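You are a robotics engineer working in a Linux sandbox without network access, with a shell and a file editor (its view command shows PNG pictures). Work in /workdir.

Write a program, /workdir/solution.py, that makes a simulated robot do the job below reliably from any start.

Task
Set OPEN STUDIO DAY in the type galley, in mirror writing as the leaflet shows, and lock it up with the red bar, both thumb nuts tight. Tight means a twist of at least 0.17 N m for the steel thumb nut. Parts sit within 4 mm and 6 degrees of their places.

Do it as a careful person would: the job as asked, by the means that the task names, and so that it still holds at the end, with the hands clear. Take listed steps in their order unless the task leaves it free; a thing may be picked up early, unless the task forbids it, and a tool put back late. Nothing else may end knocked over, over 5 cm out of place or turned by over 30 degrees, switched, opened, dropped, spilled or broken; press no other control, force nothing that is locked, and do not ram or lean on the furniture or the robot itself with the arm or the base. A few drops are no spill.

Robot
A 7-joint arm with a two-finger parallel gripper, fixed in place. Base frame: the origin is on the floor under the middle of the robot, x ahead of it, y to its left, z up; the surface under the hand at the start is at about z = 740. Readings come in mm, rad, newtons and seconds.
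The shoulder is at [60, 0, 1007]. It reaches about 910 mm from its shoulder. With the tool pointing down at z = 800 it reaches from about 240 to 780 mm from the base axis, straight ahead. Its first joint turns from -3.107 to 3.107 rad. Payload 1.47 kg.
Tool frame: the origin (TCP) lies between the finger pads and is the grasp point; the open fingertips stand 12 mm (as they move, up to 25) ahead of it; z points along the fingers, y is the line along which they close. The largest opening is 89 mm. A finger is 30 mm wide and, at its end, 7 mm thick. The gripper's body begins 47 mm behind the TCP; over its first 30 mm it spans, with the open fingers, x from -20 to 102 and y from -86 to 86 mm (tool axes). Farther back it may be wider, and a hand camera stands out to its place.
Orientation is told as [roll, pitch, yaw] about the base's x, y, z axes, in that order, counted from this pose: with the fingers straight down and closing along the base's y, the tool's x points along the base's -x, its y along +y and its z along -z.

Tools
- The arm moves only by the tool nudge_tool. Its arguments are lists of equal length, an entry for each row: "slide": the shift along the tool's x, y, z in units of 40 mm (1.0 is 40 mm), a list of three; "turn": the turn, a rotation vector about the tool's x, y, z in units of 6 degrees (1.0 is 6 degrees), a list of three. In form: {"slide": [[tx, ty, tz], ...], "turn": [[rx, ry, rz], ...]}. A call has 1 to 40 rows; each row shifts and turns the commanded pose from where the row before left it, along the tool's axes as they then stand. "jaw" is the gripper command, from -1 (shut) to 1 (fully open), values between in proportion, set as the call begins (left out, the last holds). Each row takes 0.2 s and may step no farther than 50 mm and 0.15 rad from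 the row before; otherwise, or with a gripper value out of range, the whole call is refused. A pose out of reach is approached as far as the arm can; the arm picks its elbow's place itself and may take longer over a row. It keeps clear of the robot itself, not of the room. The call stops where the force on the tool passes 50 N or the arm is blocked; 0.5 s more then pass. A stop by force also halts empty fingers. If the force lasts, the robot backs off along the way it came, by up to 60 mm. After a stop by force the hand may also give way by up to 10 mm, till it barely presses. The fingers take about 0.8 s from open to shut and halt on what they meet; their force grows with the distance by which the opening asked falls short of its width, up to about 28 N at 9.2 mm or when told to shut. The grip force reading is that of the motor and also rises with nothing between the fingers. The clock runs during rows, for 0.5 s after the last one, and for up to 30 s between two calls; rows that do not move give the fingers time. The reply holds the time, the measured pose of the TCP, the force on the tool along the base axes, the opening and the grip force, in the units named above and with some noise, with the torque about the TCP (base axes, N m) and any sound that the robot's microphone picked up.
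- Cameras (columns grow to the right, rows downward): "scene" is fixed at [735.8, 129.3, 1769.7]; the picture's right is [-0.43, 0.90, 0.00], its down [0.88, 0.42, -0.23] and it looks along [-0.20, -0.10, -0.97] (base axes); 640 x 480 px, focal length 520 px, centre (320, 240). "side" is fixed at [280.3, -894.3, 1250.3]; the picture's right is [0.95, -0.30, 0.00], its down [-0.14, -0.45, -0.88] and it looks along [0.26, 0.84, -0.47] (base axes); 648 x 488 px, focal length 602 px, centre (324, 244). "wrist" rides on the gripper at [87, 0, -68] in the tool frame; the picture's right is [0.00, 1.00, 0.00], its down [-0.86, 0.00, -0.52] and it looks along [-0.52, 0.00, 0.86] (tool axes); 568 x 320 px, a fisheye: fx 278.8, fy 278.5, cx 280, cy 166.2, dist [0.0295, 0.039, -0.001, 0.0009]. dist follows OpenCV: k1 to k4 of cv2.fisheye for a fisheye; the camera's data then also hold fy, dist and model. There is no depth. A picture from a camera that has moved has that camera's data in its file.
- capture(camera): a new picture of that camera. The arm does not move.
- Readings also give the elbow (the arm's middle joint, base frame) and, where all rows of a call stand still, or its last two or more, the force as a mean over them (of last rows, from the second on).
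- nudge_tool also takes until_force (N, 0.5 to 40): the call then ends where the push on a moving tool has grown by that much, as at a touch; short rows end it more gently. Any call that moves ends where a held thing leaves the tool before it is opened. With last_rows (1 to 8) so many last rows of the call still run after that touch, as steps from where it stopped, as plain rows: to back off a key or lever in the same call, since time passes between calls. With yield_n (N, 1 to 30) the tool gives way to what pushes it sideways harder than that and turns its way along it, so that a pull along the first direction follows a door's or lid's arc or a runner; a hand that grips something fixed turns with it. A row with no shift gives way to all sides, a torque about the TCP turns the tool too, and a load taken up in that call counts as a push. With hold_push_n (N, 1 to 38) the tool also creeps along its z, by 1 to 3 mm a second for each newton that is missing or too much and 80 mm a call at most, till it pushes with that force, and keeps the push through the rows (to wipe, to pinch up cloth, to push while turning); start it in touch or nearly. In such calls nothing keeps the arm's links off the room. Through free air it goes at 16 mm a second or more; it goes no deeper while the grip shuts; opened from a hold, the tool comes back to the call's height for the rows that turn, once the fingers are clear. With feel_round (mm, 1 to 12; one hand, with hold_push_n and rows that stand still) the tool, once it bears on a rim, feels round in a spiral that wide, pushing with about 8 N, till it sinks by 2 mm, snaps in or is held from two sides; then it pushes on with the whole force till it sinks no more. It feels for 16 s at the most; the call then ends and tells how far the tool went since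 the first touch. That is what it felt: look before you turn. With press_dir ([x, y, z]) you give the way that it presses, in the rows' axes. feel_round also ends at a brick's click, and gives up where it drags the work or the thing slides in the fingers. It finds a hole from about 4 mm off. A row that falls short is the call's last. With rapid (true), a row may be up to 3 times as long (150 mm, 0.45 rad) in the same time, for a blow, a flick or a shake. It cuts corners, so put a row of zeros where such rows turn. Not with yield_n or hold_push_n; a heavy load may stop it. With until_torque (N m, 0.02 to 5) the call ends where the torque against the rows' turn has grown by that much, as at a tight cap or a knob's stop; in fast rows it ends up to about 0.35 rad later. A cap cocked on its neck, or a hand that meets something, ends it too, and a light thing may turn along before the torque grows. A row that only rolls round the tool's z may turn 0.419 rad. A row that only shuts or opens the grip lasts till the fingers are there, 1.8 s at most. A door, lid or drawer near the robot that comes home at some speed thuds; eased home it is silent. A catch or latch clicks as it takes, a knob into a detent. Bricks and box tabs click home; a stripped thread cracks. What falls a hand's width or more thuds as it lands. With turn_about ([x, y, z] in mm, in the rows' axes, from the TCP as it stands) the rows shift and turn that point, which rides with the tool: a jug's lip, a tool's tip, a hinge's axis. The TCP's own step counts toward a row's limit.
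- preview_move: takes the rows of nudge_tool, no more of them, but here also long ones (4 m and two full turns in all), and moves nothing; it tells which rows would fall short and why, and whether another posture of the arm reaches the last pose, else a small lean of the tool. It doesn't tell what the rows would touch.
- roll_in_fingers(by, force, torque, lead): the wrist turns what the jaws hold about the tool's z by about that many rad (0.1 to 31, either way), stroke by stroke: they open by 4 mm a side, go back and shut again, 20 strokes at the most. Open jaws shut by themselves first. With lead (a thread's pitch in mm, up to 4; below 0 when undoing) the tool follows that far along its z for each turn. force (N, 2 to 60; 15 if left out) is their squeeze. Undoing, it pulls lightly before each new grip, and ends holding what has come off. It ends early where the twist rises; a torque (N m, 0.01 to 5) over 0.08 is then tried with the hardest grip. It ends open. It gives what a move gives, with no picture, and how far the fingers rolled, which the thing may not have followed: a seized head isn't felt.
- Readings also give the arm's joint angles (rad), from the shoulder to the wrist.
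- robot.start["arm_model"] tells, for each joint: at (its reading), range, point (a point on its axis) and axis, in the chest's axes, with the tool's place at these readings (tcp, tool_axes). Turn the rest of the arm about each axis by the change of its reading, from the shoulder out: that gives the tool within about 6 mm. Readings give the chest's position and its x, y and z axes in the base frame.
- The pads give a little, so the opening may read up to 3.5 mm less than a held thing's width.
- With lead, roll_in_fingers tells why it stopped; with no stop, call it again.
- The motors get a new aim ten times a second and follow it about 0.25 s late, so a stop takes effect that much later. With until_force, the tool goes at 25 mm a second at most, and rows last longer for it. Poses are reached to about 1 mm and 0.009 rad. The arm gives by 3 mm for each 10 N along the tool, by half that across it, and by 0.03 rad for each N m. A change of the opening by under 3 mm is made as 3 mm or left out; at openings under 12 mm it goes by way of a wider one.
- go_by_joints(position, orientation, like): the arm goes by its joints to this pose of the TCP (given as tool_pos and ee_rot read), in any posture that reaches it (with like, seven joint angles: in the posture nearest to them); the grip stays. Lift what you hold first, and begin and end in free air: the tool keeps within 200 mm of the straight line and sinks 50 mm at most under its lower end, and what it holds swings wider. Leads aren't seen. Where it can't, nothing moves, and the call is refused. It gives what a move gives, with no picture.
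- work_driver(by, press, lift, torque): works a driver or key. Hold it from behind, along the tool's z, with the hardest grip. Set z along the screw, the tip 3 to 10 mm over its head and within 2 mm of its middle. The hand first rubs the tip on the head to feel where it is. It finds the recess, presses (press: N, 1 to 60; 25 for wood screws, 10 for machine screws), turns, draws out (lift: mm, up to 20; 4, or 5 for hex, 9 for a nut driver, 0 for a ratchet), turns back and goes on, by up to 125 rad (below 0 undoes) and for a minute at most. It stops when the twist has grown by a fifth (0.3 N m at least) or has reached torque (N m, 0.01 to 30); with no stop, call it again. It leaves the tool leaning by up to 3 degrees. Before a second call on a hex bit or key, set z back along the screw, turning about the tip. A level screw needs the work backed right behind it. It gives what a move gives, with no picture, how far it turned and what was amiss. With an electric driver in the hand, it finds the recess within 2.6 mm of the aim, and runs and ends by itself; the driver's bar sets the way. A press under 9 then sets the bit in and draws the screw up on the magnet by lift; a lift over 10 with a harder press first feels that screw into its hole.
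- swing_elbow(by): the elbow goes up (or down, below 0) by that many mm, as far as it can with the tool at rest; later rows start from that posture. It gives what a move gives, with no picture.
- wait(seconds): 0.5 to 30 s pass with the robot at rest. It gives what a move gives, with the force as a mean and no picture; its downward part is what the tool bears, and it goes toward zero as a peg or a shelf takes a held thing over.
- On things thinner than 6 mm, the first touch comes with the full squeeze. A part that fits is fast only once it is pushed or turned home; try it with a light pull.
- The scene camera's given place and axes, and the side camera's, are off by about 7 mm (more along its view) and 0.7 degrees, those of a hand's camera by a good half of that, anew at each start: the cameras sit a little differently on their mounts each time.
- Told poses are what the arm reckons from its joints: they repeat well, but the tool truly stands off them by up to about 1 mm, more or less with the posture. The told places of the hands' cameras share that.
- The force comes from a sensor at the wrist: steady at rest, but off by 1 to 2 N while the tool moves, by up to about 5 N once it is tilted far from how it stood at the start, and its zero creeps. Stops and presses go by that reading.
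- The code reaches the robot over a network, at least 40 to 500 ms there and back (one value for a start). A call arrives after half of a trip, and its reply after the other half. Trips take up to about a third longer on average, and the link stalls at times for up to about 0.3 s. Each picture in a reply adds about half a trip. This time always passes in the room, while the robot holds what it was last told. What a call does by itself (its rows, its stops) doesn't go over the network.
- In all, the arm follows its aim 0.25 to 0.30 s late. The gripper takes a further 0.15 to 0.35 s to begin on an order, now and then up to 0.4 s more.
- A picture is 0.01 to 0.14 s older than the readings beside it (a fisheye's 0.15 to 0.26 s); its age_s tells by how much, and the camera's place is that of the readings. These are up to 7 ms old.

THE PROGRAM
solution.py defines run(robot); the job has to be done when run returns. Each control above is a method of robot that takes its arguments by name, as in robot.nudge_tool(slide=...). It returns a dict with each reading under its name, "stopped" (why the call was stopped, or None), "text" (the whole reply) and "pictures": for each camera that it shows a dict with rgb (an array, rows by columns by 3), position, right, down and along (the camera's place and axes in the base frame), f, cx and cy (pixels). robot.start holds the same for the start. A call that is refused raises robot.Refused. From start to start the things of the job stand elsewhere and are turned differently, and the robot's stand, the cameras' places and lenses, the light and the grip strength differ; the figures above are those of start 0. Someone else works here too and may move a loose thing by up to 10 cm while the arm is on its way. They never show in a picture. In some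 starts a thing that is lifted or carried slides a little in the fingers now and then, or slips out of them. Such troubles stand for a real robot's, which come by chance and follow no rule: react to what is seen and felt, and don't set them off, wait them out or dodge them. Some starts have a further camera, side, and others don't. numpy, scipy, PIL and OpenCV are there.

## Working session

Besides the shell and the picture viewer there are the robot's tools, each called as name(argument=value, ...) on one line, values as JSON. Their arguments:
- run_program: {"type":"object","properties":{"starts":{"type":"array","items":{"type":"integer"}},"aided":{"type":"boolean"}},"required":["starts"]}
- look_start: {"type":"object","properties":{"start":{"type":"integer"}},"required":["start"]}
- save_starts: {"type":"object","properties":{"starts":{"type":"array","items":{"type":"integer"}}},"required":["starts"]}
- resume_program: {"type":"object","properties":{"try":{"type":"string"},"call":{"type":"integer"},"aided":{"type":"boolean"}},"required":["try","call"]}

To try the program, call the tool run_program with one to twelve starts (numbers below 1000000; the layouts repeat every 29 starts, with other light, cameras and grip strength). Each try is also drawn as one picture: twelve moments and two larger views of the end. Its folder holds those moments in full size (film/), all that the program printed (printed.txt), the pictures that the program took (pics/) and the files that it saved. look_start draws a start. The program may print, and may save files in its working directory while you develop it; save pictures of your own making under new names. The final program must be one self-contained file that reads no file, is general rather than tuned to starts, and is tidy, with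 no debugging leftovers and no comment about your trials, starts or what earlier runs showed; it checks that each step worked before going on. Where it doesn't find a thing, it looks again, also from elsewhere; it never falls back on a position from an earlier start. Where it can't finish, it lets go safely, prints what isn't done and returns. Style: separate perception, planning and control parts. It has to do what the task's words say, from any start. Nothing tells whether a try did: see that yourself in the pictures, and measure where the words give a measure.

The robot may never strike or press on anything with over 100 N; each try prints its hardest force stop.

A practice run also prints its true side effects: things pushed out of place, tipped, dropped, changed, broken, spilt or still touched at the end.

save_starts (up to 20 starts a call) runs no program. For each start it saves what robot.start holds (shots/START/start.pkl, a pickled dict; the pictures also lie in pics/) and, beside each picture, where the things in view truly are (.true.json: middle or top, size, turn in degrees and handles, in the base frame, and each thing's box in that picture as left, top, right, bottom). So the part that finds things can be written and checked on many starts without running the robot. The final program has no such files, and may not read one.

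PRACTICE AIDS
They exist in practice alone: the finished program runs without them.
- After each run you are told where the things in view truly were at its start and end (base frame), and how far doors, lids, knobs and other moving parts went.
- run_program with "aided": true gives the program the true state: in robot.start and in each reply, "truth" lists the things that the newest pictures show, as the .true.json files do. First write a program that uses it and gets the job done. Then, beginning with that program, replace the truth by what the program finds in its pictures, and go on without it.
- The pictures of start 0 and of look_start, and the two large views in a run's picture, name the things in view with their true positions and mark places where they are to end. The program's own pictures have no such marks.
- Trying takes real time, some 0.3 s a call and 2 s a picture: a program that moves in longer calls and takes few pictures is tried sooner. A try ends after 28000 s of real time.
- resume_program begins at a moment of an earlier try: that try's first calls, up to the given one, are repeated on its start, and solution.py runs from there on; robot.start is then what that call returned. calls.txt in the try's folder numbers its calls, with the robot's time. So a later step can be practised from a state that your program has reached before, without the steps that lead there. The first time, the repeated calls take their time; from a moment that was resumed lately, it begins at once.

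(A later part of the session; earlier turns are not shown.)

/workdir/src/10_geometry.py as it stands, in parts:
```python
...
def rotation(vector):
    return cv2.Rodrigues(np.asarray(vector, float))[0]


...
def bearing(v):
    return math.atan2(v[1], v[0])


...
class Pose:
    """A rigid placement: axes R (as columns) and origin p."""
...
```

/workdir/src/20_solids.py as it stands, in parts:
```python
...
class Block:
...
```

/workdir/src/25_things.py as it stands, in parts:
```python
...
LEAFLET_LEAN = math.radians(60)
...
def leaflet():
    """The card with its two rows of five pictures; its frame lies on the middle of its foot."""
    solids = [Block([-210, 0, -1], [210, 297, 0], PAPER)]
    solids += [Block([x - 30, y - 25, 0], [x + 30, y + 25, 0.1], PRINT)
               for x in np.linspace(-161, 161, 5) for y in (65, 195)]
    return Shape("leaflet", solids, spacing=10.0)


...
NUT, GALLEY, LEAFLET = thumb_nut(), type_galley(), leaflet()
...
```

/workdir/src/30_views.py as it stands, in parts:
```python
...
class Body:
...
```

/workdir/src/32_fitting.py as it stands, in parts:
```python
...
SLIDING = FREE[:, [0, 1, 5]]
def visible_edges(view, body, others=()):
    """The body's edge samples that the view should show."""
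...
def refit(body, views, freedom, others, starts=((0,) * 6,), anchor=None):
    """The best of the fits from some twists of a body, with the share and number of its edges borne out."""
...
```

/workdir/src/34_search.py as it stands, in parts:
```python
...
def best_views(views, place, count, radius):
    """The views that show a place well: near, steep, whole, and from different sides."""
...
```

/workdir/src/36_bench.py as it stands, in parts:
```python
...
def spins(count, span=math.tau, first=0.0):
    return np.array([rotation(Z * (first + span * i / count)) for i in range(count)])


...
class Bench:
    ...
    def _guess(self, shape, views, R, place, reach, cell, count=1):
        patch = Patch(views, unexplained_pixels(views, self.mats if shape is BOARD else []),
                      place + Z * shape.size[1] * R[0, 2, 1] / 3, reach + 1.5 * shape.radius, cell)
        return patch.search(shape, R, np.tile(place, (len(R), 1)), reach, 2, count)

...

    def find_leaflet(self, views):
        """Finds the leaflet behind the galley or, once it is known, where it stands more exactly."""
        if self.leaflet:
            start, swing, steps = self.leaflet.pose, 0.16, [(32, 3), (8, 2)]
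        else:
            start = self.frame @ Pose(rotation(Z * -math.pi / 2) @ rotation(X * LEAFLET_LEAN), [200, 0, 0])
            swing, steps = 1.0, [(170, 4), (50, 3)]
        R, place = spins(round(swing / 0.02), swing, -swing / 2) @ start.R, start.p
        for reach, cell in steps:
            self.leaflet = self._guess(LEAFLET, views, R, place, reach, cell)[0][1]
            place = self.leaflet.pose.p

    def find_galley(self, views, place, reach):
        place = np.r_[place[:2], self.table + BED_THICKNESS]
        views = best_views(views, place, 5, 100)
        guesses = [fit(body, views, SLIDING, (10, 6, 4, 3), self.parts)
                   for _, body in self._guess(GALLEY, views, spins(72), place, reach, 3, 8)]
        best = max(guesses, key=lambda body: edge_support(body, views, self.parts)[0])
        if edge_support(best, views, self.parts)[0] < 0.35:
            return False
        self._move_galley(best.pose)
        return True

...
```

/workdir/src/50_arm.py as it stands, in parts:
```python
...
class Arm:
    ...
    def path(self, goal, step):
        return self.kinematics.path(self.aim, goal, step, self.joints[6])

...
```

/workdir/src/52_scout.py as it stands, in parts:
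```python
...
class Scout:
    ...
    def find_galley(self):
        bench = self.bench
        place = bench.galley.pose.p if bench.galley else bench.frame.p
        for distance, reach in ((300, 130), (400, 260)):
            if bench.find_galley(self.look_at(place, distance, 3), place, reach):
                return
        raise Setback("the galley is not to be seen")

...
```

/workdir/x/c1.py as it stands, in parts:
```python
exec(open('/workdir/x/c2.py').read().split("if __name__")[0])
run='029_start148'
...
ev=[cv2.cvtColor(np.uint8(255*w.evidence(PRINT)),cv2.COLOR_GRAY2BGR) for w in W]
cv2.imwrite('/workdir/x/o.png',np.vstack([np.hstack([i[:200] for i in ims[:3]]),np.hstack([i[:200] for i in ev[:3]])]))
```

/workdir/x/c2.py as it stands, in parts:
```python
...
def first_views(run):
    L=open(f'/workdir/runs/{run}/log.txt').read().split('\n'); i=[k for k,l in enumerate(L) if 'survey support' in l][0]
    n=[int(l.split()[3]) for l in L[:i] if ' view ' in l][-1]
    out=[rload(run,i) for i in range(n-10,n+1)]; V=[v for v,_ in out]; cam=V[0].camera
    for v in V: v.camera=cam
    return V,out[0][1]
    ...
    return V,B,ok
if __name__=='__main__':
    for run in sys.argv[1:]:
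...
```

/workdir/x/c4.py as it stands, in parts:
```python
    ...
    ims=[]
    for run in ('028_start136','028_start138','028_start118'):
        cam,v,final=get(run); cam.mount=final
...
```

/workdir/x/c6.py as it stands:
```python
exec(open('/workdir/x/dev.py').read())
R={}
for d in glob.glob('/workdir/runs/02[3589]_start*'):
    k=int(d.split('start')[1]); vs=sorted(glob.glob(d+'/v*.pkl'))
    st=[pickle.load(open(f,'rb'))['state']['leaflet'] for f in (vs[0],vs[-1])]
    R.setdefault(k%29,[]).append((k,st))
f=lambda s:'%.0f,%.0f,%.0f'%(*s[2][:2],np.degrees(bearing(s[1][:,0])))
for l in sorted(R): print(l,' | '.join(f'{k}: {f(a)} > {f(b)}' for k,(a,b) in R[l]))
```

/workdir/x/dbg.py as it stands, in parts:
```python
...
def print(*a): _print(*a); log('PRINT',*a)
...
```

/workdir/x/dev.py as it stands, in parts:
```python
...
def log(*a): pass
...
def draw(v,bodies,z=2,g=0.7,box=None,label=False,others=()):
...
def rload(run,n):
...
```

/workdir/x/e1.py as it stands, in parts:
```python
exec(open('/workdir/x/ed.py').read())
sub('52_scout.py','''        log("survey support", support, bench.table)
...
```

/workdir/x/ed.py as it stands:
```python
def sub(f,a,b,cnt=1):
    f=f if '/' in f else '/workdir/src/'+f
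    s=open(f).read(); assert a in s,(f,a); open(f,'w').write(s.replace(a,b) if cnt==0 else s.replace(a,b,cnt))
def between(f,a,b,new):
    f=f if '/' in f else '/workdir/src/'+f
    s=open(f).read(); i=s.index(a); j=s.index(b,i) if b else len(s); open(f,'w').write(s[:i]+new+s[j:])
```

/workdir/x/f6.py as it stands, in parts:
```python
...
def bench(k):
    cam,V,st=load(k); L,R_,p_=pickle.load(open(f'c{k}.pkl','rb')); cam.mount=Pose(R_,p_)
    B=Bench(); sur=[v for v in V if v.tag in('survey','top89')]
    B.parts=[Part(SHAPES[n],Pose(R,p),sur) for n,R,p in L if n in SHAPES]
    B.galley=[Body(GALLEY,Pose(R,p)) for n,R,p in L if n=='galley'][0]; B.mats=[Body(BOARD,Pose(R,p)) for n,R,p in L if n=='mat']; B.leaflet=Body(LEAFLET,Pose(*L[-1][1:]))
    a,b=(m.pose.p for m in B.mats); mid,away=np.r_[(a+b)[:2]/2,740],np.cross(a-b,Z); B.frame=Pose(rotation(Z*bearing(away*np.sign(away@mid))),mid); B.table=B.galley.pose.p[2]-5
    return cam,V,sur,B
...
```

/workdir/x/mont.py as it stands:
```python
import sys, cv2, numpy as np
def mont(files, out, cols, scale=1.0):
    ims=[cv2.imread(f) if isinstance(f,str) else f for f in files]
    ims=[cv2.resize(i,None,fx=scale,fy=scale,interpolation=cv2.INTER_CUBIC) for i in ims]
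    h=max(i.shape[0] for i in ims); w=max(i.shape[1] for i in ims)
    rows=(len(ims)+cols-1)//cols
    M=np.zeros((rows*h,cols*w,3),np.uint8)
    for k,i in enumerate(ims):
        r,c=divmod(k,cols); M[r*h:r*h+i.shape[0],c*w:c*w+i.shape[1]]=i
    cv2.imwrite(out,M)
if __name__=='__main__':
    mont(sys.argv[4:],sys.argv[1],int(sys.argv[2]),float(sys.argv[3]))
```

```bash
cd /workdir && cat src/52_scout.py && grep -n "LEAFLET" -r src | head -30 && sed -n '/^LEAFLET/,/^$/p' src/25_things.py && cat x/dev.py x/dbg.py x/ed.py
```

```text
# =============================================================================
# Control: looking
# =============================================================================

LOOKING_OPENING, HIGH_ABOVE = 20.0, 1100.0

# Sweeps over the bench: the camera's distance, and rows of (depth, pitch, places along the bench).
SURVEY = 255, [(-90, 0.2, (-400, -200, 0, 200, 400)), (110, 0.35, (400, 200, 0, -200, -400))]
NEAR_SURVEY = 215, [(-150, 0.4, range(-480, 481, 160)), (0, 0.4, range(480, -481, -160)),
                    (150, 0.4, range(-480, 481, 160)), (270, 0.5, (480, 320, -320, -480))]


class Scout:
    """Takes pictures and keeps the model of the bench true to them."""

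    def __init__(self, robot, arm, bench):
        self.robot, self.arm, self.bench = robot, arm, bench
        self.camera = Camera(robot.start["pictures"]["wrist"], arm.pose)
        self.told_mount = self.camera.mount
        self.planner = Planner(bench, arm.kinematics, self.camera)

    def look(self):
        picture = self.robot.capture(camera="wrist")["pictures"]["wrist"]
        return View(self.camera, picture, self.arm.pose, self.arm.opening)

    def fly(self, goal, opening):
        """Takes the empty hand to a pose, and sets its opening once it is up."""
        arm = self.arm
        rise = self.planner.flying_height() - lowest(moving_hand(arm.opening), arm.aim)
        if rise > 1.5 and not arm.follow(arm.path(arm.aim.shifted(Z * rise), 20)) and arm.reply["stopped"]:
            raise Setback("the hand is caught on something")
        if arm.cramped:
            arm.move(arm.aim.shifted(unit((self.bench.frame.p - arm.aim.p) * (X + Y)) * 50 + Z * 10))
        if abs(arm.opening - opening) > 1.5:
            arm.set_opening(opening)
        if not arm.twisted:
            self._pass(goal)
        if arm.twisted:
            log("untwist", arm.joints)
            place = self.bench.frame([-110, 0, 210])
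            with contextlib.suppress(Setback):
                self._pass(Pose(tool_axes(yaw_and_lean(arm.aim.R)[0]), place))
            if length(arm.pose.p - place) > 150 or not arm.go_by_joints(Pose(tool_axes(yaw_and_lean(goal.R)[0]), place)):
                self._go_high(Pose(tool_axes(math.pi), np.r_[place[:2], HIGH_ABOVE]))
            self._pass(goal)

    def _pass(self, goal):
        for pose in self.planner.route(self.arm.aim, goal, moving_hand(self.arm.opening)):
            self.arm.move(pose, rest=pose is goal)

    def look_at(self, place, distance, count=1, **preference):
        views = []
        for pose in self.planner.viewpoints(place, distance, count, **preference):
            self.fly(pose, LOOKING_OPENING)
            views.append(self.look())
        return views

    def sweep(self, distance, rows):
        frame = self.bench.frame
        facing = bearing(frame.R[:, 0]) + math.pi
        return [view for depth, pitch, places in rows for along in places
                for view in self.look_at(frame([depth, along, 0]), distance, yaw=facing + along / 1250, pitch=pitch)]

    def find_bench(self):
        """Finds the mats and the leaflet, and gives the view from above that shows them."""
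        bench, picture = self.bench, self.robot.start["pictures"]["scene"]
        fixed = Camera(picture, Pose())
        for aside in (0.9, -0.9, 0):
            scene = [View(fixed, picture)]
            if bench.find_mats(scene, (450, 0), 620):
                bench.leaflet = None
                bench.find_leaflet(scene)
                facing = bearing(bench.frame.R[:, 0]) + math.pi
                for pose in self.planner.viewpoints(bench.frame.p, 490, yaw=facing, pitch=0.27):
                    self._go_high(pose)
                    overview = self.look()
                    if bench.find_mats([overview], bench.frame.p, 400):
                        return overview
            self._go_high(Pose(tool_axes(aside + math.pi), heading(aside) * 330 + Z * HIGH_ABOVE))
            picture = self.robot.capture(camera="scene")["pictures"]["scene"]
        raise Setback("the mats are not to be seen")

    def _go_high(self, goal):
        arm = self.arm
        arm.move(arm.aim.shifted(Z * max(0, HIGH_ABOVE - arm.aim.p[2])))
        arm.go_by_joints(goal)
        arm.move(goal, rest=1)

    def survey(self, sweep):
        """Finds everything afresh, and calibrates the hand's camera on the way."""
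        bench, self.camera.mount = self.bench, self.told_mount
        bench.forget()
        views = [self.find_bench(), *self.sweep(*sweep)]
        self.camera.mount = self.camera.mount.shifted(finger_shift(self.camera, views[1:]))
        calibrate(self.camera, bench.mats, views, (12, 8, 5, 3), SLIDING)
        if not bench.find_galley(views, bench.frame.p, 170):
            self.find_galley()
        bench.calibrate(self.camera, views, (4, 3, 2))
        bench.find_leaflet(best_views(views, bench.leaflet.pose([0, 65, 0]), 4, 60))
        bench.find_parts(views, bench.frame.p, 620)
        bench.calibrate(self.camera, views, (3, 2, 2, 1.5))
        bench.find_parts(views, bench.frame.p, 620)
        support, _ = edge_support(bench.galley, best_views(views, bench.galley.pose.p, 4, 100), bench.parts)
        log("survey support", support, bench.table, finger_shift(self.camera, views[1:]))
        if support < 0.4 or abs(bench.table - NOMINAL_TABLE) > 6 or length(finger_shift(self.camera, views[1:])) > 3:
            raise Setback("the pictures of the bench do not agree")

    def find_galley(self):
        bench = self.bench
        place = bench.galley.pose.p if bench.galley else bench.frame.p
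        for distance, reach in ((300, 130), (400, 260)):
            if bench.find_galley(self.look_at(place, distance, 3), place, reach):
                return
        raise Setback("the galley is not to be seen")

    def search(self, place=None):
        """Looks for missing parts: round a place, then over the bench, then from nearer."""
        bench = self.bench
        if place is not None:
            place = np.r_[place[:2], bench.table + 15]
            self._update(self.look_at(place, 230, 3), place, 190)
            if bench.missing:
                self._update(self.look_at(place, 300, 4), place, 260)
        for sweep in (SURVEY, NEAR_SURVEY):
            if bench.missing:
                self._update(self.sweep(*sweep), bench.frame.p, 620)

    def _update(self, views, place, half):
        bench = self.bench
        if length(bench.galley.pose.p - place) < half + 80 and bench.track_galley(views) is False:
            self.find_galley()
        near = [part for part in bench.parts if length(part.pose.p - place) < half]
        bench.find_parts(views, place, half)
        if bench.missing:
            bench.find_perched_parts(views, place, 0.7 * half)
        bench.review(views, [part for part in near if part in bench.parts])
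        bench.find_parts(views, place, half)
        bench.match_slots()

    def inspect(self, part):
        """Reads a part again from near by."""
        bench, views = self.bench, self.look_at(part.pose.p, 165, 3)
        bench.read_again(part, views)
        if part.name in bench.missing:
            self._update(views, part.pose.p, 120)
        if part.name in bench.missing:
            self.search(part.pose.p)
        for other in bench.parts:
            other.inspected |= length(other.pose.p - part.pose.p) < 10

    def check_forme(self, count=1):
        """Looks at the galley from above and brings it and what is set in it up to date."""
        bench = self.bench
        views = self.look_at(bench.galley.pose.p, 225, count, pitch=0.4)
        if not bench.track_galley(views):
            self.find_galley()
            views = self.look_at(bench.galley.pose.p, 225, count, pitch=0.4)
        self.check_set_parts(views, bench.set_parts)

    def check_set_parts(self, views, parts):
        """Checks set parts against some views; if one seems gone, looks again from elsewhere."""
        bench = self.bench
        bench.review(views, parts)
        for part in [part for part in parts if part not in bench.parts]:
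            bench.parts.append(part)
            bench.review(self.look_at(part.pose.p, 190, 2), [part])
            if part not in bench.parts:
                self.search(part.pose.p)
                break
        else:
            bench.match_slots()


src/46_planner.py:9:LEAFLET_ROOM = Shape("leaflet", [Block([-215, -5, -70], [215, 305, 5])])
src/46_planner.py:42:                  bench.leaflet and Body(LEAFLET_ROOM, bench.leaflet.pose)]
src/46_planner.py:328:        free &= clearance(bare_hand(2 * NUT_RADIUS, 7), poses, [Body(LEAFLET_ROOM, self.bench.leaflet.pose)]) > 8
src/25_things.py:41:LEAFLET_LEAN = math.radians(60)
src/25_things.py:94:NUT, GALLEY, LEAFLET = thumb_nut(), type_galley(), leaflet()
src/36_bench.py:154:            start = self.frame @ Pose(rotation(Z * -math.pi / 2) @ rotation(X * LEAFLET_LEAN), [200, 0, 0])
src/36_bench.py:158:            self.leaflet = self._guess(LEAFLET, views, R, place, reach, cell)[0][1]
src/36_bench.py:350:        return [body for body in bodies if body.shape is not LEAFLET and body.shape is not GALLEY
LEAFLET_LEAN = math.radians(60)

import sys,pickle,time,glob,os
for f in sorted(glob.glob('/workdir/src/*.py')): exec(compile(open(f).read(),f,'exec'))
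from mont import mont
def log(*a): pass
np.set_printoptions(precision=2,suppress=True,linewidth=200)
def toolpose(o): return Pose(Rotation.from_euler('xyz',o['ee_rot']).as_matrix()@POINTING_DOWN,o['tool_pos'])
def load(k):
    S=pickle.load(open(f'/workdir/data/d{k}.pkl','rb')); st=pickle.load(open(f'/workdir/shots/{k}/start.pkl','rb'))
    cam=Camera(st['pictures']['wrist'],toolpose(st)); V=[]
    for s in S:
        if s['cam']=='wrist': v=View(cam,s['pic'],toolpose(s['o']),s['o']['gripper_width'] or -1.8); v.tag=s['tag']; v.truth=s['truth']; V.append(v)
    return cam,V,st
def bgr(v,g=0.7): return (255*(np.clip(v.colour[:,:,::-1],0,255)/255.)**g).astype('uint8')
def draw(v,bodies,z=2,g=0.7,box=None,label=False,others=()):
    im=cv2.resize(bgr(v,g),None,fx=z,fy=z,interpolation=cv2.INTER_CUBIC)
    for b in bodies:
        for u in v.project(b.pose(visible_edges(v,b,others)['point'])): cv2.circle(im,tuple(np.int32((u+.5)*z*8-4)),5,(255,0,255),-1,cv2.LINE_AA,3)
        if label: cv2.putText(im,b.name[:2],tuple(np.int32(np.clip(v.project(b.pose.p+20*Z)*z,-99,9999))),0,0.5,(0,255,255),1)
    if box is not None:
        u=np.int32(v.project(np.array(box[0],float))*z); h=int(box[1]*z)
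        im=cv2.getRectSubPix(im,(2*h,2*h),(float(u[0]),float(u[1])))
    return im
def rload(run,n):
    d=pickle.load(open(f'/workdir/runs/{run}/v{n:03d}.pkl','rb')); pic=dict(d['pic']); pic['rgb']=cv2.imdecode(pic['rgb'],1)
    tool=Pose(*d['tool']); cam=Camera(pic,tool); cam.balance=d['balance']; s=d['state']; cam.mount=Pose(*s['mount'])
    v=View(cam,pic,tool,d['opening']); v.truth=d['truth']; v.pic=pic
    B=Bench(); B.table=s['table']; B.frame=s['frame'] and Pose(*s['frame']); B.mats=[Body(BOARD,Pose(R,p)) for _,R,p in s['mats']]
    if s['galley']: B.galley=Body(GALLEY,Pose(*s['galley'][1:]))
    if s['leaflet']: B.leaflet=Body(LEAFLET,Pose(*s['leaflet'][1:]))
    B.parts=[Part(SHAPES[nm],Pose(R,p),[v],{},flat,None if k is None else SLOTS[k]) for nm,R,p,flat,k in s['parts']]
    return v,B
def inhand(v,B): return min(B.parts,key=lambda p:length(p.pose.p-v.tool.p))
def tname(t):
    n=t['name']
    if 'letter' in n: return n.split()[2].upper()
    for k,o in (('narrow','narrow quad'),('wide','wide quad'),('reglet','reglet'),('bar','red bar'),('nut','nut'),('galley','galley')):
        if k in n: return o
def cmp(v,B,only=None):
    G=B.galley.pose
    for t in v.truth or []:
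        nm=tname(t); c=np.array(t['centre'])
        if nm=='galley': print('  galley',G.p+8*Z-c,np.degrees(bearing(G.R[:,0])),t['yaw']); continue
        P=[p for p in B.parts if p.name==nm]
        if not P: continue
        p=min(P,key=lambda p:length(p.pose.p-c))
        if only is None or only(p): print('  ',nm,'est',G.local(p.pose.p),'true',G.local(c),'tilt',t['tilt'],'yaw',t['yaw'])
def rviews(run,ns):
    out=[rload(run,n) for n in ns]; cam=out[-1][0].camera
    for v,_ in out: v.camera=cam
    return [v for v,_ in out],out[-1][1]
def rplanner(run,n):
    v,B=rload(run,n); k=int(run.split('start')[1])%29
    st=pickle.load(open(f'/workdir/shots/{k}/start.pkl','rb'))
    return v,B,Planner(B,Kinematics(st),v.camera)


# ---- development only
import pickle, time, traceback
np.set_printoptions(precision=2,suppress=True,linewidth=220)
def _f(x):
    if isinstance(x,(float,np.floating)): return f'{x:.3f}' if abs(x)<0.2 else f'{x:.2f}'
    if isinstance(x,np.ndarray): return '['+' '.join(_f(float(v)) for v in x.ravel())+']'
    if isinstance(x,(tuple,list)): return '('+' '.join(_f(v) for v in x)+')'
    return 'TOUCH' if 'force on the tool changed' in str(x) else str(x)[:70]
_L=open('log.txt','w'); _C=open('moves.txt','w'); _S=dict(n=0,job=None,calls=0,t=time.time())
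def log(*a):
    j=_S['job']; _L.write(f"{_S['calls']} {j.arm.reply['clock'] if j else 0:.0f} "+' '.join(_f(x) for x in a)+'\n'); _L.flush()
_print=print
def print(*a): _print(*a); log('PRINT',*a)
class _Robot:
    def __init__(s,r): s.r=r; s.start=r.start; s.Refused=r.Refused; s.last=None
    def __getattr__(s,n):
        def f(**k):
            _S['calls']+=1
            try: o=getattr(s.r,n)(**k)
            except s.Refused as e: _S['calls']-=1; log('REFUSED',n,str(e)[:70],str(e)[70:140]); raise
            if n=='capture': s.last=o
            else:
                j=_S['job']; g=j and j.bench.galley
                _C.write(f"{_S['calls']} {o['clock']:.0f} R{time.time()-_S['t']:.0f} {n[:5]} {_f(np.array(o['tool_pos']))} g{_f(g.pose.local(o['tool_pos'])) if g else ''} r{_f(np.array(o['ee_rot']))} f{_f(np.array(o['force']))} t{_f(np.array(o['wrist_torque']))} w{o['gripper_width']} j{_f(np.array(o['joint angles']))} n{len(k.get('slide',[]))} {[q for q in o if q.startswith('stopped in')] or ''}\n"); _C.flush()
            if o.get('stopped') and 'force on the tool changed' not in o['stopped']: log('STOP',n,o['stopped'][:70],o['stopped'][70:140],o['stopped'][140:])
            for key in o:
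                if key not in _KEYS and not key.startswith(('joints allow','stopped in row')): log('KEY',key,o[key])
            return o
        return f
_KEYS={'stopped','clock','tool_pos','ee_rot','force','mean force','wrist_torque','gripper_width','grip_force','joint angles','elbow','chest position','chest axes','fingers rolled','strokes','text','pictures','truth','taken'}
def _state():
    j=_S['job']; B=j.bench; t=lambda b:(b.name,b.pose.R,b.pose.p)
    return dict(parts=[(*t(p),p.flat,SLOTS.index(p.slot) if p.slot else None) for p in B.parts],galley=B.galley and t(B.galley),leaflet=B.leaflet and t(B.leaflet),mats=[t(m) for m in B.mats],
        table=B.table,frame=B.frame and (B.frame.R,B.frame.p),mount=(j.scout.camera.mount.R,j.scout.camera.mount.p),calls=_S['calls'])
_look=Scout.look
def look(s):
    v=_look(s); o=s.robot.last; _S['n']+=1; pic=dict(o['pictures']['wrist']); pic['rgb']=cv2.imencode('.png',pic['rgb'])[1]
    pickle.dump(dict(pic=pic,tool=(v.tool.R,v.tool.p),opening=v.opening,balance=s.camera.balance,truth=o.get('truth'),state=_state()),open(f"v{_S['n']:03d}.pkl",'wb')); log('view',_S['n']); return v
Scout.look=look
_work=Job.work
def work(s):
    B=s.bench; log('SURVEY table',B.table,'mount',s.scout.camera.mount.p,'missing',dict(B.missing),'real',time.time()-_S['t'])
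    _work(s)
    log('END',[(p.name[:2],B.offset(p)[0][:2]) for p in B.set_parts],[p.name for p in B.parts if not p.slot])
Job.work=work
_init=Job.__init__
def init(s,r): _init(s,r); _S['job']=s
Job.__init__=init
_run=run
def run(robot):
    try: _run(_Robot(robot))
    except Exception: log('CRASH'); _L.write(traceback.format_exc()); _L.flush(); _print(traceback.format_exc()[-600:])
    log('DONE real',time.time()-_S['t'],'cpu',time.process_time())
def sub(f,a,b,cnt=1):
    f=f if '/' in f else '/workdir/src/'+f
    s=open(f).read(); assert a in s,(f,a); open(f,'w').write(s.replace(a,b) if cnt==0 else s.replace(a,b,cnt))
def between(f,a,b,new):
    f=f if '/' in f else '/workdir/src/'+f
    s=open(f).read(); i=s.index(a); j=s.index(b,i) if b else len(s); open(f,'w').write(s[:i]+new+s[j:])
```

```bash
cd /workdir && cat src/25_things.py && python x/c6.py
```

```text
# =============================================================================
# The things of the job
# =============================================================================

LETTER_LENGTH, LETTER_HEIGHT, RELIEF_DEPTH = 40.0, 23.0, 3.0
LETTER_WIDTHS = {"O": 31.9, "P": 26.6, "E": 24.1, "N": 33.0, "S": 28.0, "T": 25.7, "U": 29.0,
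                 "D": 30.0, "I": 14.0, "A": 33.9, "Y": 30.7}

# The mirrored faces as outlines of corners (x, y), or (x, y, radius) where they are rounded.
GLYPHS = {
    "O": [[(13.8, -17.8, 10.4), (13.8, 17.8, 10.4), (-13.8, 17.8, 10.4), (-13.8, -17.8, 10.4)],
          [(7.5, 11.4, 4), (7.5, -11.4, 4), (-7.5, -11.4, 4), (-7.5, 11.4, 4)]],
    "P": [[(11.3, -17.8), (11.3, 17.8), (-11.3, 17.8, 10.4), (-11.3, -5, 10.4), (5, -5), (5, -17.8)],
          [(5, 11.4), (5, 1.3), (-5, 1.3, 4), (-5, 11.4, 4)]],
    "E": [[(10, -17.8), (10, 17.8), (-10, 17.8), (-10, 11.4), (3.7, 11.4), (3.7, 3.2), (-6.3, 3.2),
           (-6.3, -3.2), (3.7, -3.2), (3.7, -11.4), (-10, -11.4), (-10, -17.8)]],
    "N": [[(14.3, -17.8), (14.3, 17.8), (7, 17.8), (-7.8, -6.2), (-7.8, 17.8), (-14.3, 17.8),
           (-14.3, -17.8), (-7, -17.8), (7.8, 6.2), (7.8, -17.8)]],
    "S": [[(11.9, -7.6), (5.6, -7.6), (5.6, -11.4, 3.7), (-5.6, -11.4, 4), (-5.6, -3.2, 4),
           (11.9, -3.2, 10.4), (11.9, 17.8, 10.4), (-11.9, 17.8, 10.1), (-11.9, 7.6), (-5.6, 7.6),
           (-5.6, 11.4, 3.7), (5.6, 11.4, 4), (5.6, 3.2, 4), (-11.9, 3.2, 10.4),
           (-11.9, -17.8, 10.4), (11.9, -17.8, 10.1)]],
    "T": [[(3.2, -17.8), (3.2, 11.4), (10.7, 11.4), (10.7, 17.8), (-10.7, 17.8), (-10.7, 11.4),
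           (-3.2, 11.4), (-3.2, -17.8)]],
    "U": [[(12.5, -17.8, 10.4), (12.5, 17.8), (6.2, 17.8), (6.2, -11.4, 4), (-6.2, -11.4, 4),
           (-6.2, 17.8), (-12.5, 17.8), (-12.5, -17.8, 10.4)]],
    "D": [[(12.9, -17.8), (12.9, 17.8), (-12.9, 17.8, 10.4), (-12.9, -17.8, 10.4)],
          [(6.6, 11.4), (6.6, -11.4), (-6.6, -11.4, 4), (-6.6, 11.4, 4)]],
    "I": [[(3.7, -17.8), (3.7, 17.8), (-3.7, 17.8), (-3.7, -17.8)]],
    "A": [[(14.8, -17.8), (4.3, 17.8), (-4.3, 17.8), (-14.8, -17.8), (-8.5, -17.8), (-6.4, -10.7),
           (6.4, -10.7), (8.5, -17.8)], [(0, 10), (4.7, -5.2), (-4.7, -5.2)]],
    "Y": [[(3.2, -17.8), (3.2, -2.9), (13.2, 17.8), (6.2, 17.8), (0, 4.2), (-6.2, 17.8),
           (-13.2, 17.8), (-3.2, -2.9), (-3.2, -17.8)]],
}

# The galley's frame lies on its bed: x to the right wall, y to the head wall.
BED_THICKNESS, WALL_HEIGHT, INNER_HALF_WIDTH, HEAD_WALL = 6.0, 12.0, 80.5, 83.0
STUD_X, STUD_Y, STUD_HEIGHT = 95.0, -74.0, 20.0
NUT_RADIUS, NUT_HEIGHT, NUT_HEAD = 12.4, 19.6, 10.8
NOMINAL_TABLE, MAT_THICKNESS = 740.0, 9.0
LEAFLET_LEAN = math.radians(60)


def outline(corners):
    points = []
    for i, (x, y, *radius) in enumerate(corners):
        if not radius:
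            points.append((x, y))
            continue
        back, on = (unit(np.subtract(corners[j % len(corners)][:2], (x, y))) for j in (i - 1, i + 1))
        points += [(x, y) + radius[0] * (back * (1 - math.sin(turn)) + on * (1 - math.cos(turn)))
                   for turn in np.linspace(0, math.pi / 2, 7)]
    return np.array(points, float)


def letter(name):
    half = np.array([LETTER_WIDTHS[name], LETTER_LENGTH, LETTER_HEIGHT]) / 2
    face = Relief([outline(line) for line in GLYPHS[name]], half[2] - RELIEF_DEPTH, half[2])
    return Shape(name, [Block(-half, half - RELIEF_DEPTH * Z, WOOD), face])


def block(name, size, material, spacing=4.0, bores=()):
    return Shape(name, [Block(np.divide(size, -2), np.divide(size, 2), material), *bores], spacing)


def thumb_nut():
    top = NUT_HEIGHT / 2
    solids = [Drum(0, 0, NUT_RADIUS, top - NUT_HEAD, top, STEEL), Drum(0, 0, 7.4, -top, top - NUT_HEAD, STEEL)]
    return Shape("nut", [*solids, Bore(0, 3.0, NUT_HEIGHT)], 2.5)


def type_galley():
    solids = [Block([-92.2, HEAD_WALL, 0], [92.2, 94.4, WALL_HEIGHT], BRASS),
              Block([-110, -94.1, -BED_THICKNESS], [110, 94.1, -0.6])]
    for side in (1, -1):
        solids += [Block([side * INNER_HALF_WIDTH, -62, 0], [side * 92.2, HEAD_WALL, WALL_HEIGHT], BRASS),
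                   Drum(side * STUD_X, STUD_Y, 2.3, 0, STUD_HEIGHT)]
    return Shape("galley", solids, spacing=6.0)


def leaflet():
    """The card with its two rows of five pictures; its frame lies on the middle of its foot."""
    solids = [Block([-210, 0, -1], [210, 297, 0], PAPER)]
    solids += [Block([x - 30, y - 25, 0], [x + 30, y + 25, 0.1], PRINT)
               for x in np.linspace(-161, 161, 5) for y in (65, 195)]
    return Shape("leaflet", solids, spacing=10.0)


LETTERS = [letter(name) for name in GLYPHS]
NARROW_QUAD = block("narrow quad", (42.0, LETTER_LENGTH, 15.5), BROWN)
WIDE_QUAD = block("wide quad", (63.1, LETTER_LENGTH, 15.5), BROWN)
REGLET = block("reglet", (157.9, 12.5, 15.5), BROWN)
BAR = block("red bar", (213.8, 20.0, 13.6), RED, 5.0, [Bore(x, 3.45, 13.6) for x in (STUD_X, -STUD_X)])
NUT, GALLEY, LEAFLET = thumb_nut(), type_galley(), leaflet()
BOARD = block("mat", (279.4, 309.2, MAT_THICKNESS), MAT, spacing=14.0)
SHAPES = {shape.name: shape for shape in (*LETTERS, NARROW_QUAD, WIDE_QUAD, REGLET, BAR, NUT)}

# The forme from the head down; each line runs from the right wall to the left one.
FORME = [[*"OPEN", "narrow quad"], ["reglet"], [*"STUDIO"], ["reglet"], [*"DAY", "wide quad"]]


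@dataclass(eq=False)
class Slot:
    """Where a part is to end: its middle in the galley's frame, and the line that it belongs to."""
    shape: Shape
    place: np.ndarray
    line: int
    ends_line: bool = True


def slots():
    """All places, in the order of the leaflet."""
    back = HEAD_WALL
    for line, names in enumerate(FORME):
        shapes = [SHAPES[name] for name in names]
        right = sum(shape.size[0] for shape in shapes) / 2
        for shape in shapes:
            yield Slot(shape, [right, back, 0] + shape.size * [-0.5, -0.5, 0.5], line, shape is shapes[-1])
            right -= shape.size[0]
        back -= shapes[0].size[1]
    yield Slot(BAR, np.array([0, STUD_Y, BAR.high[2]]), len(FORME))
    for x in (STUD_X, -STUD_X):
        yield Slot(NUT, np.array([x, STUD_Y, BAR.size[2] + NUT.high[2]]), len(FORME) + 1)


SLOTS = list(slots())
STOCK = [slot.shape.name for slot in SLOTS]


def symmetries(shape):
    """The half turns that leave a part looking the same, the null turn first."""
    turns = [np.eye(3), np.diag([-1.0, -1, 1]), np.diag([1.0, -1, -1]), np.diag([-1.0, 1, -1])]
    if shape in LETTERS:
        return turns[:2] if shape.name in "OSNI" else turns[:1]
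    return turns[:2] if shape is NUT else turns


FULL_OPENING, FINGER_HALF_WIDTH = 89.0, 15.5


def fingertip(opening):
    """How far the fingertips stand ahead of the TCP; the fingers swing on 55 mm links."""
    return math.sqrt(55 ** 2 - (opening / 2 - 8.5) ** 2) - 29.7


def finger_blocks(opening, profile, spread=0.0):
    """Mirrored blocks from rows of half width, reach outward, and front and back behind the tip."""
    tip, inner = fingertip(opening), opening / 2
    return [Block([-across, side * inner, tip - back], [across, side * (inner + spread + out), tip - front], DARK)
            for across, out, front, back in profile for side in (1, -1)]


def fingers(opening):
    """The fingers as the hand's camera sees them."""
    profile = [(16.3, 6.8, 3.5, 38), (14, 4, 1, 38), (8.1, 13.8, 12.3, 50), (19, 16, 42, 100), (19, 32, 54, 100)]
    return Shape("fingers", finger_blocks(opening, profile))


def finger_marks(opening):
    """The fingertips' outer edges, by which the camera is tied to the tool."""
    marks = Shape("finger marks", finger_blocks(opening, [(16.3, 6.8, 3.5, 38)]), spacing=1.2)
    x, y, z = marks.edges["point"].T
    outer = (x > 16) & (np.abs(y) > opening / 2 + 2.5) & (z > fingertip(opening) - 22)
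    marks.edges = marks.edges[outer & (marks.edges["margin"] == 0) & (marks.edges["face"] @ X > 0.5)]
    return marks


def hand(opening=0.0, spread=0.0):
    """The room that the hand takes while each finger moves between an opening and `spread` farther out."""
    profile = [(15.5, 7.2, 0, 20), (15.5, 14.2, 7, 46), (22, 28, 42, 80), (22, 46, 52, 80)]
    housing = [Block([-23, -48, -80], [43, 48, -44]), Block([-45, -58, -230], [45, 58, -74]),
               Block([-68, -28, -138], [-35, 28, -77]), Block([40, -25, -98], [107, 25, -44])]
    return Shape("hand", finger_blocks(opening, profile, spread) + housing)


0 116: 762,-69,-86 > 784,-69,-88 | 145: 801,-65,-87 > 789,-75,-86
1 117: 726,-141,-90 > 736,-145,-89 | 146: 735,-139,-90 > 735,-143,-90
2 31: 618,377,-45 > 624,371,-45 | 147: 629,382,-45 > 623,372,-45 | 118: 636,375,-45 > 626,385,-45
3 148: 728,-81,-89 > 690,-107,-92 | 32: 736,-103,-90 > 736,-81,-87
4 33: 717,112,-93 > 717,110,-92
5 150: 819,60,-82 > 841,64,-81 | 34: 848,59,-82 > 842,61,-80
6 35: 790,-85,-91 > 784,-87,-90
7 36: 799,-29,-89 > 783,-41,-90
8 37: 797,-92,-88 > 773,-82,-89
9 38: 514,548,-46 > 514,526,-45 | 125: 516,515,-45 > 510,527,-45
10 39: 788,-77,-89 > 794,-95,-88
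11 40: 820,-40,-90 > 816,-34,-89 | 156: 806,-41,-88 > 816,-39,-89
12 41: 730,102,-92 > 736,88,-92 | 70: 730,107,-93 > 736,89,-93
13 42: 697,-96,-89 > 681,-74,-90
14 43: 650,-32,-90 > 672,-38,-91
15 44: 794,11,-83 > 788,17,-83
16 132: 779,-43,-86 > 779,-31,-86 | 45: 778,-37,-85 > 778,-33,-85 | 161: 785,-29,-85 > 781,-29,-86
17 46: 671,-49,-89 > 683,-27,-90 | 75: 685,-45,-88 > 685,-29,-91
18 47: 798,-133,-88 > 788,-127,-90
19 135: 697,-51,-90 > 687,-33,-91 | 48: 685,-39,-89 > 685,-33,-92
20 136: 772,-20,-100 > 744,-22,-102 | 165: 755,-30,-98 > 743,-26,-100
21 137: 766,14,-89 > 770,14,-90
22 167: 727,72,-86 > 743,80,-85 | 51: 742,84,-84 > 742,84,-86 | 138: 750,91,-86 > 744,79,-85
23 52: 774,-42,-90 > 786,-38,-89
24 140: 715,4,-89 > 715,26,-92
25 54: 699,-27,-89 > 689,-3,-90
26 142: 674,11,-94 > 676,-11,-95
27 56: 700,154,-91 > 684,154,-91
28 144: 679,-99,-90 > 685,-83,-92
```

```bash
cd /workdir && cat > x/c7.py <<'EOF'
exec(open('/workdir/x/c2.py').read().split("if __name__")[0])
def setup(run):
    V,old=first_views(run)
    L=open(f'/workdir/runs/{run}/log.txt').read().split('\n'); i=[k for k,l in enumerate(L) if 'survey support' in l][0]
    n=[int(l.split()[3]) for l in L[:i] if ' view ' in l][-1]
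    v,B=rload(run,n+1); V[0].camera.mount=v.camera.mount
    return V,old,B
def refine(old,V,B):
    pose=old.leaflet.pose; pose=Pose(pose.R,np.r_[pose.p[:2],B.table])
    W=[v for v in V if len(visible_edges(v,Body(LEAFLET,pose)))>20]
    starts=[(x,y,0,0,0,0) for x in (-24,-12,0,12,24) for y in (-24,-12,0,12,24)]
    return W,refit(Body(LEAFLET,pose),W,SLIDING,[],starts)
if __name__=='__main__':
    R={}
    for d in sorted(glob.glob('/workdir/runs/02[3589]_start*')):
        R.setdefault(int(d.split('start')[1])%29,[]).append(os.path.basename(d))
    f=lambda p:'%.0f,%.0f,%.1f'%(*p.p[:2],np.degrees(bearing(p.R[:,0])))
    for l in sorted(R):
        for run in R[l]:
            try: V,old,B=setup(run)
            except Exception as e: print(l,run,'--',repr(e)[:40]); continue
            t=time.process_time(); W,(pose,s,c)=refine(old,V,B)
            print(l,run[9:],f(old.leaflet.pose),'old',f(B.leaflet.pose),'new',f(pose),'%.2f %d'%(s,c),len(W),'%.1fs'%(time.process_time()-t),flush=True)
EOF
python x/c7.py
```

```text
0 116 762,-69,-86.4 old 784,-69,-87.5 new 785,-72,-87.1 0.58 280 5 1.0s
0 145 801,-65,-87.5 old 789,-75,-86.3 new 787,-65,-87.2 0.59 228 4 0.8s
1 117 726,-141,-89.9 old 736,-145,-88.7 new 736,-152,-89.9 0.54 345 5 1.0s
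1 146 735,-139,-89.8 old 735,-143,-89.8 new 735,-117,-90.1 0.45 355 5 1.0s
2 31 618,377,-45.2 old 624,371,-45.2 new 620,378,-45.0 0.48 556 6 1.4s
2 118 636,375,-44.8 old 626,385,-44.8 new 624,386,-44.6 0.39 528 6 1.2s
2 147 629,382,-45.2 old 623,372,-45.2 new 629,369,-44.9 0.41 608 6 1.6s
3 32 736,-103,-90.3 old 736,-81,-86.9 new 735,-81,-89.9 0.57 348 6 1.1s
3 148 728,-81,-88.9 old 690,-107,-92.4 new 735,-105,-90.0 0.56 308 5 1.2s
4 33 717,112,-93.2 old 717,110,-92.1 new 718,111,-92.4 0.52 492 5 1.2s
5 34 848,59,-82.3 old 842,61,-80.1 new 841,59,-81.8 0.43 325 5 1.1s
5 150 819,60,-81.8 old 841,64,-80.6 new 842,60,-81.8 0.47 337 6 1.0s
6 35 790,-85,-91.0 old 784,-87,-89.8 new 789,-87,-91.0 0.38 296 5 0.9s
7 36 799,-29,-89.4 old 783,-41,-90.5 new 785,-51,-90.1 0.59 302 5 1.2s
8 37 797,-92,-87.9 old 773,-82,-89.0 new 774,-81,-88.9 0.44 385 5 0.9s
9 38 514,548,-46.3 old 514,526,-45.2 new 503,536,-45.2 0.50 319 5 0.8s
9 125 516,515,-44.6 old 510,527,-44.6 new 508,531,-44.9 0.43 408 6 1.0s
10 39 788,-77,-89.5 old 794,-95,-88.4 new 792,-79,-89.6 0.62 282 5 0.9s
11 40 820,-40,-90.2 old 816,-34,-89.0 new 818,-41,-89.6 0.50 448 6 1.1s
11 156 806,-41,-88.3 old 816,-39,-89.4 new 819,-31,-89.6 0.53 437 6 1.4s
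12 41 730,102,-92.4 old 736,88,-92.4 new 736,90,-92.8 0.59 182 4 1.1s
12 70 730,107,-93.1 old 736,89,-93.1 new 735,82,-93.1 0.41 309 4 1.1s
13 42 697,-96,-88.6 old 681,-74,-89.8 new 682,-121,-89.5 0.34 278 4 0.8s
14 43 650,-32,-90.0 old 672,-38,-91.2 new 672,-43,-89.7 0.48 363 6 1.2s
15 44 794,11,-82.7 old 788,17,-82.7 new 787,35,-82.6 0.48 319 5 0.9s
16 45 778,-37,-84.9 old 778,-33,-84.9 new 782,-37,-86.1 0.57 326 6 1.0s
16 132 779,-43,-85.8 old 779,-31,-85.8 new 780,-18,-86.1 0.57 339 6 1.0s
16 161 785,-29,-84.8 old 781,-29,-86.0 new 782,-40,-86.2 0.60 337 5 0.9s
17 46 671,-49,-88.7 old 683,-27,-89.8 new 685,-25,-89.9 0.52 299 5 0.9s
17 75 685,-45,-87.8 old 685,-29,-91.3 new 685,-56,-90.0 0.50 325 5 0.9s
18 47 798,-133,-87.7 old 788,-127,-90.0 new 790,-132,-88.8 0.66 282 5 0.8s
19 48 685,-39,-89.4 old 685,-33,-91.7 new 684,-37,-90.1 0.54 314 6 1.1s
19 135 697,-51,-90.2 old 687,-33,-91.3 new 685,-38,-90.0 0.56 358 6 0.9s
20 136 772,-20,-99.6 old 744,-22,-101.9 new 744,-21,-98.6 0.48 359 5 0.8s
20 165 755,-30,-97.7 old 743,-26,-100.0 new 746,-7,-98.9 0.48 306 5 0.9s
21 137 766,14,-88.6 old 770,14,-89.7 new 771,14,-89.0 0.50 443 6 1.3s
22 51 742,84,-83.9 old 742,84,-86.2 new 743,95,-85.2 0.49 316 4 0.8s
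22 138 750,91,-86.3 old 750,91,-86.3 new 754,100,-85.1 0.40 227 4 0.7s
22 167 727,72,-85.9 old 743,80,-84.8 new 744,70,-85.1 0.54 260 5 0.9s
23 52 774,-42,-89.9 old 786,-38,-88.7 new 785,-34,-89.9 0.65 283 5 1.1s
24 140 715,4,-89.4 old 715,26,-91.7 new 715,28,-91.0 0.54 392 6 1.2s
25 54 699,-27,-88.9 old 689,-3,-90.0 new 687,-13,-89.3 0.56 361 6 1.0s
26 142 674,11,-94.2 old 676,-11,-95.4 new 674,10,-93.8 0.51 329 6 1.0s
27 56 700,154,-90.7 old 684,154,-90.7 new 683,145,-91.5 0.51 341 4 0.9s
28 144 679,-99,-90.4 old 685,-83,-91.5 new 685,-98,-90.1 0.46 324 6 1.0s
```

```bash
cd /workdir && cat > x/p.py <<'EOF'
exec(open('/workdir/x/ed.py').read())
between('36_bench.py','    def find_leaflet(self, views):','    def find_galley(self, views, place, reach):','''    def find_leaflet(self, views):
        """Finds the leaflet behind the galley."""
        start = self.frame @ Pose(rotation(Z * -math.pi / 2) @ rotation(X * LEAFLET_LEAN), [200, 0, 0])
        R, place = spins(50, 1.0, -0.5) @ start.R, start.p
        for reach, cell in ((170, 4), (50, 3)):
            self.leaflet = self._guess(LEAFLET, views, R, place, reach, cell)[0][1]
            place = self.leaflet.pose.p

    def fit_leaflet(self, views):
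        """Corrects the leaflet's distance and turn by views of its foot."""
        pose = Pose(self.leaflet.pose.R, np.r_[self.leaflet.pose.p[:2], self.table])
        freedom = np.array([[*np.cross(Z, pose.R[:, 0]), 0, 0, 0], [0, 0, 0, *Z]]).T
        starts = [freedom @ [by, turn] for by in range(-40, 41, 8) for turn in (-0.03, 0.03)]
        pose, support, count = refit(Body(LEAFLET, pose), views, freedom, [], starts)
        log("leaflet", self.leaflet.pose.p, pose.p, support, count)
        if support > 0.25 and count > 50:
            self.leaflet.pose = pose

''')
sub('52_scout.py','bench.find_leaflet(best_views(views, bench.leaflet.pose([0, 65, 0]), 4, 60))','bench.fit_leaflet(views)')
sub('52_scout.py','                bench.leaflet = None\n','')
sub('46_planner.py','Block([-215, -5, -70], [215, 305, 5])','Block([-240, -5, -70], [240, 305, 5])')
EOF
python x/p.py; cat > x/c8.py <<'EOF'
exec(open('/workdir/x/c7.py').read().split("if __name__")[0].replace("exec(open('/workdir/x/c2.py').read().split(\"",'#'),globals()) if 0 else None
exec(open('/workdir/x/c2.py').read().split("if __name__")[0])
s=open('/workdir/x/c7.py').read(); exec(s[s.index('def setup'):s.index('def refine')])
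R={}
for d in sorted(glob.glob('/workdir/runs/02[3589]_start*')):
    R.setdefault(int(d.split('start')[1])%29,[]).append(os.path.basename(d))
f=lambda p:'%.0f,%.0f,%.1f'%(*p.p[:2],np.degrees(bearing(p.R[:,0])))
out=[]
def log(*a): out.append(a)
for l in sorted(R):
    row=[]
    for run in R[l]:
        V,old,B=setup(run); B.leaflet=old.leaflet; B.fit_leaflet(V); a=out[-1]
        row.append(f(B.leaflet.pose)+' (%.2f %d)'%a[-2:])
    print(l,' | '.join(row),flush=True)
EOF
sed -i 1d x/c8.py; python x/c8.py; grep -n "leaflet" src/*.py | grep -v "^src/25"
```

```text
0 785,-67,-87.2 (0.60 283) | 788,-65,-87.2 (0.64 294)
1 736,-141,-89.9 (0.54 353) | 735,-139,-90.0 (0.43 363)
2 619,378,-44.9 (0.49 556) | 636,374,-44.2 (0.32 518) | 622,375,-44.8 (0.40 605)
3 735,-103,-89.9 (0.51 354) | 735,-81,-90.1 (0.57 304)
4 718,112,-92.4 (0.50 506)
5 842,58,-81.8 (0.47 348) | 841,63,-81.8 (0.45 338)
6 785,-85,-89.9 (0.55 328)
7 785,-29,-90.1 (0.59 341)
8 774,-93,-88.9 (0.46 441)
9 502,537,-45.2 (0.52 366) | 525,524,-45.2 (0.32 359)
10 792,-77,-89.6 (0.56 287)
11 818,-40,-89.6 (0.49 447) | 819,-41,-89.6 (0.50 438)
12 743,102,-92.9 (0.48 159) | 736,107,-93.2 (0.40 308)
13 681,-97,-89.6 (0.52 348)
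14 678,-32,-89.6 (0.38 333)
15 790,11,-82.6 (0.51 329)
16 782,-37,-86.1 (0.56 326) | 782,-43,-86.1 (0.54 329) | 781,-29,-86.1 (0.59 369)
17 685,-49,-89.9 (0.44 325) | 685,-45,-90.0 (0.47 330)
18 790,-134,-88.8 (0.61 328)
19 684,-39,-90.1 (0.53 315) | 685,-51,-89.9 (0.51 369)
20 745,-16,-98.8 (0.41 379) | 743,-28,-99.0 (0.51 345)
21 771,14,-89.3 (0.42 448)
22 744,84,-85.2 (0.51 335) | 755,91,-85.0 (0.40 248) | 744,73,-85.1 (0.55 259)
23 785,-42,-89.9 (0.59 283)
24 715,4,-91.1 (0.50 404)
25 687,-27,-89.2 (0.53 359)
26 674,11,-93.8 (0.50 329)
27 683,154,-91.5 (0.52 392)
28 685,-99,-89.9 (0.47 325)
src/36_bench.py:93:        self.frame = self.galley = self.leaflet = None
src/36_bench.py:98:        return [body for body in (*self.parts, self.galley, self.leaflet) if body]
src/36_bench.py:149:    def find_leaflet(self, views):
src/36_bench.py:150:        """Finds the leaflet behind the galley."""
src/36_bench.py:154:            self.leaflet = self._guess(LEAFLET, views, R, place, reach, cell)[0][1]
src/36_bench.py:155:            place = self.leaflet.pose.p
src/36_bench.py:157:    def fit_leaflet(self, views):
src/36_bench.py:158:        """Corrects the leaflet's distance and turn by views of its foot."""
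src/36_bench.py:159:        pose = Pose(self.leaflet.pose.R, np.r_[self.leaflet.pose.p[:2], self.table])
src/36_bench.py:163:        log("leaflet", self.leaflet.pose.p, pose.p, support, count)
src/36_bench.py:165:            self.leaflet.pose = pose
src/36_bench.py:239:        unexplained = unexplained_pixels(views, [self.galley, self.leaflet])
src/46_planner.py:9:LEAFLET_ROOM = Shape("leaflet", [Block([-240, -5, -70], [240, 305, 5])])
src/46_planner.py:42:                  bench.leaflet and Body(LEAFLET_ROOM, bench.leaflet.pose)]
src/46_planner.py:61:        """Waypoints that rise over everything, pass the leaflet and stay within reach."""
src/46_planner.py:328:        free &= clearance(bare_hand(2 * NUT_RADIUS, 7), poses, [Body(LEAFLET_ROOM, self.bench.leaflet.pose)]) > 8
src/52_scout.py:65:        """Finds the mats and the leaflet, and gives the view from above that shows them."""
src/52_scout.py:71:                bench.find_leaflet(scene)
src/52_scout.py:98:        bench.fit_leaflet(views)
src/56_job.py:10:    """Fills the slots in the leaflet's order, always going by what is seen now."""
```

```bash
cd /workdir && cat > x/c9.py <<'EOF'
exec(open('/workdir/x/c2.py').read().split("if __name__")[0])
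s=open('/workdir/x/c7.py').read(); exec(s[s.index('def setup'):s.index('def refine')])
ims=[]
for run in ('028_start138','023_start41'):
    run=os.path.basename(glob.glob('/workdir/runs/02*_start'+run.split('start')[1])[-1])
    V,old,B=setup(run); B.leaflet=old.leaflet; B.fit_leaflet(V); print(run,B.table,V[0].camera.mount.p,len(B.parts))
    W=sorted(V,key=lambda v:-len(visible_edges(v,B.leaflet)))[:2]; print([V.index(w) for w in W])
    ims.append(np.hstack([draw(w,[B.leaflet],z=1) for w in W]))
cv2.imwrite('/workdir/x/o.png',np.vstack(ims))
EOF
python x/c9.py
```

```text
028_start138 740.0 [ 87.8   0.2 -67.2] 0
[6, 7]
023_start41 740.0923532903523 [ 83.08  -2.24 -57.95] 20
[6, 9]
```

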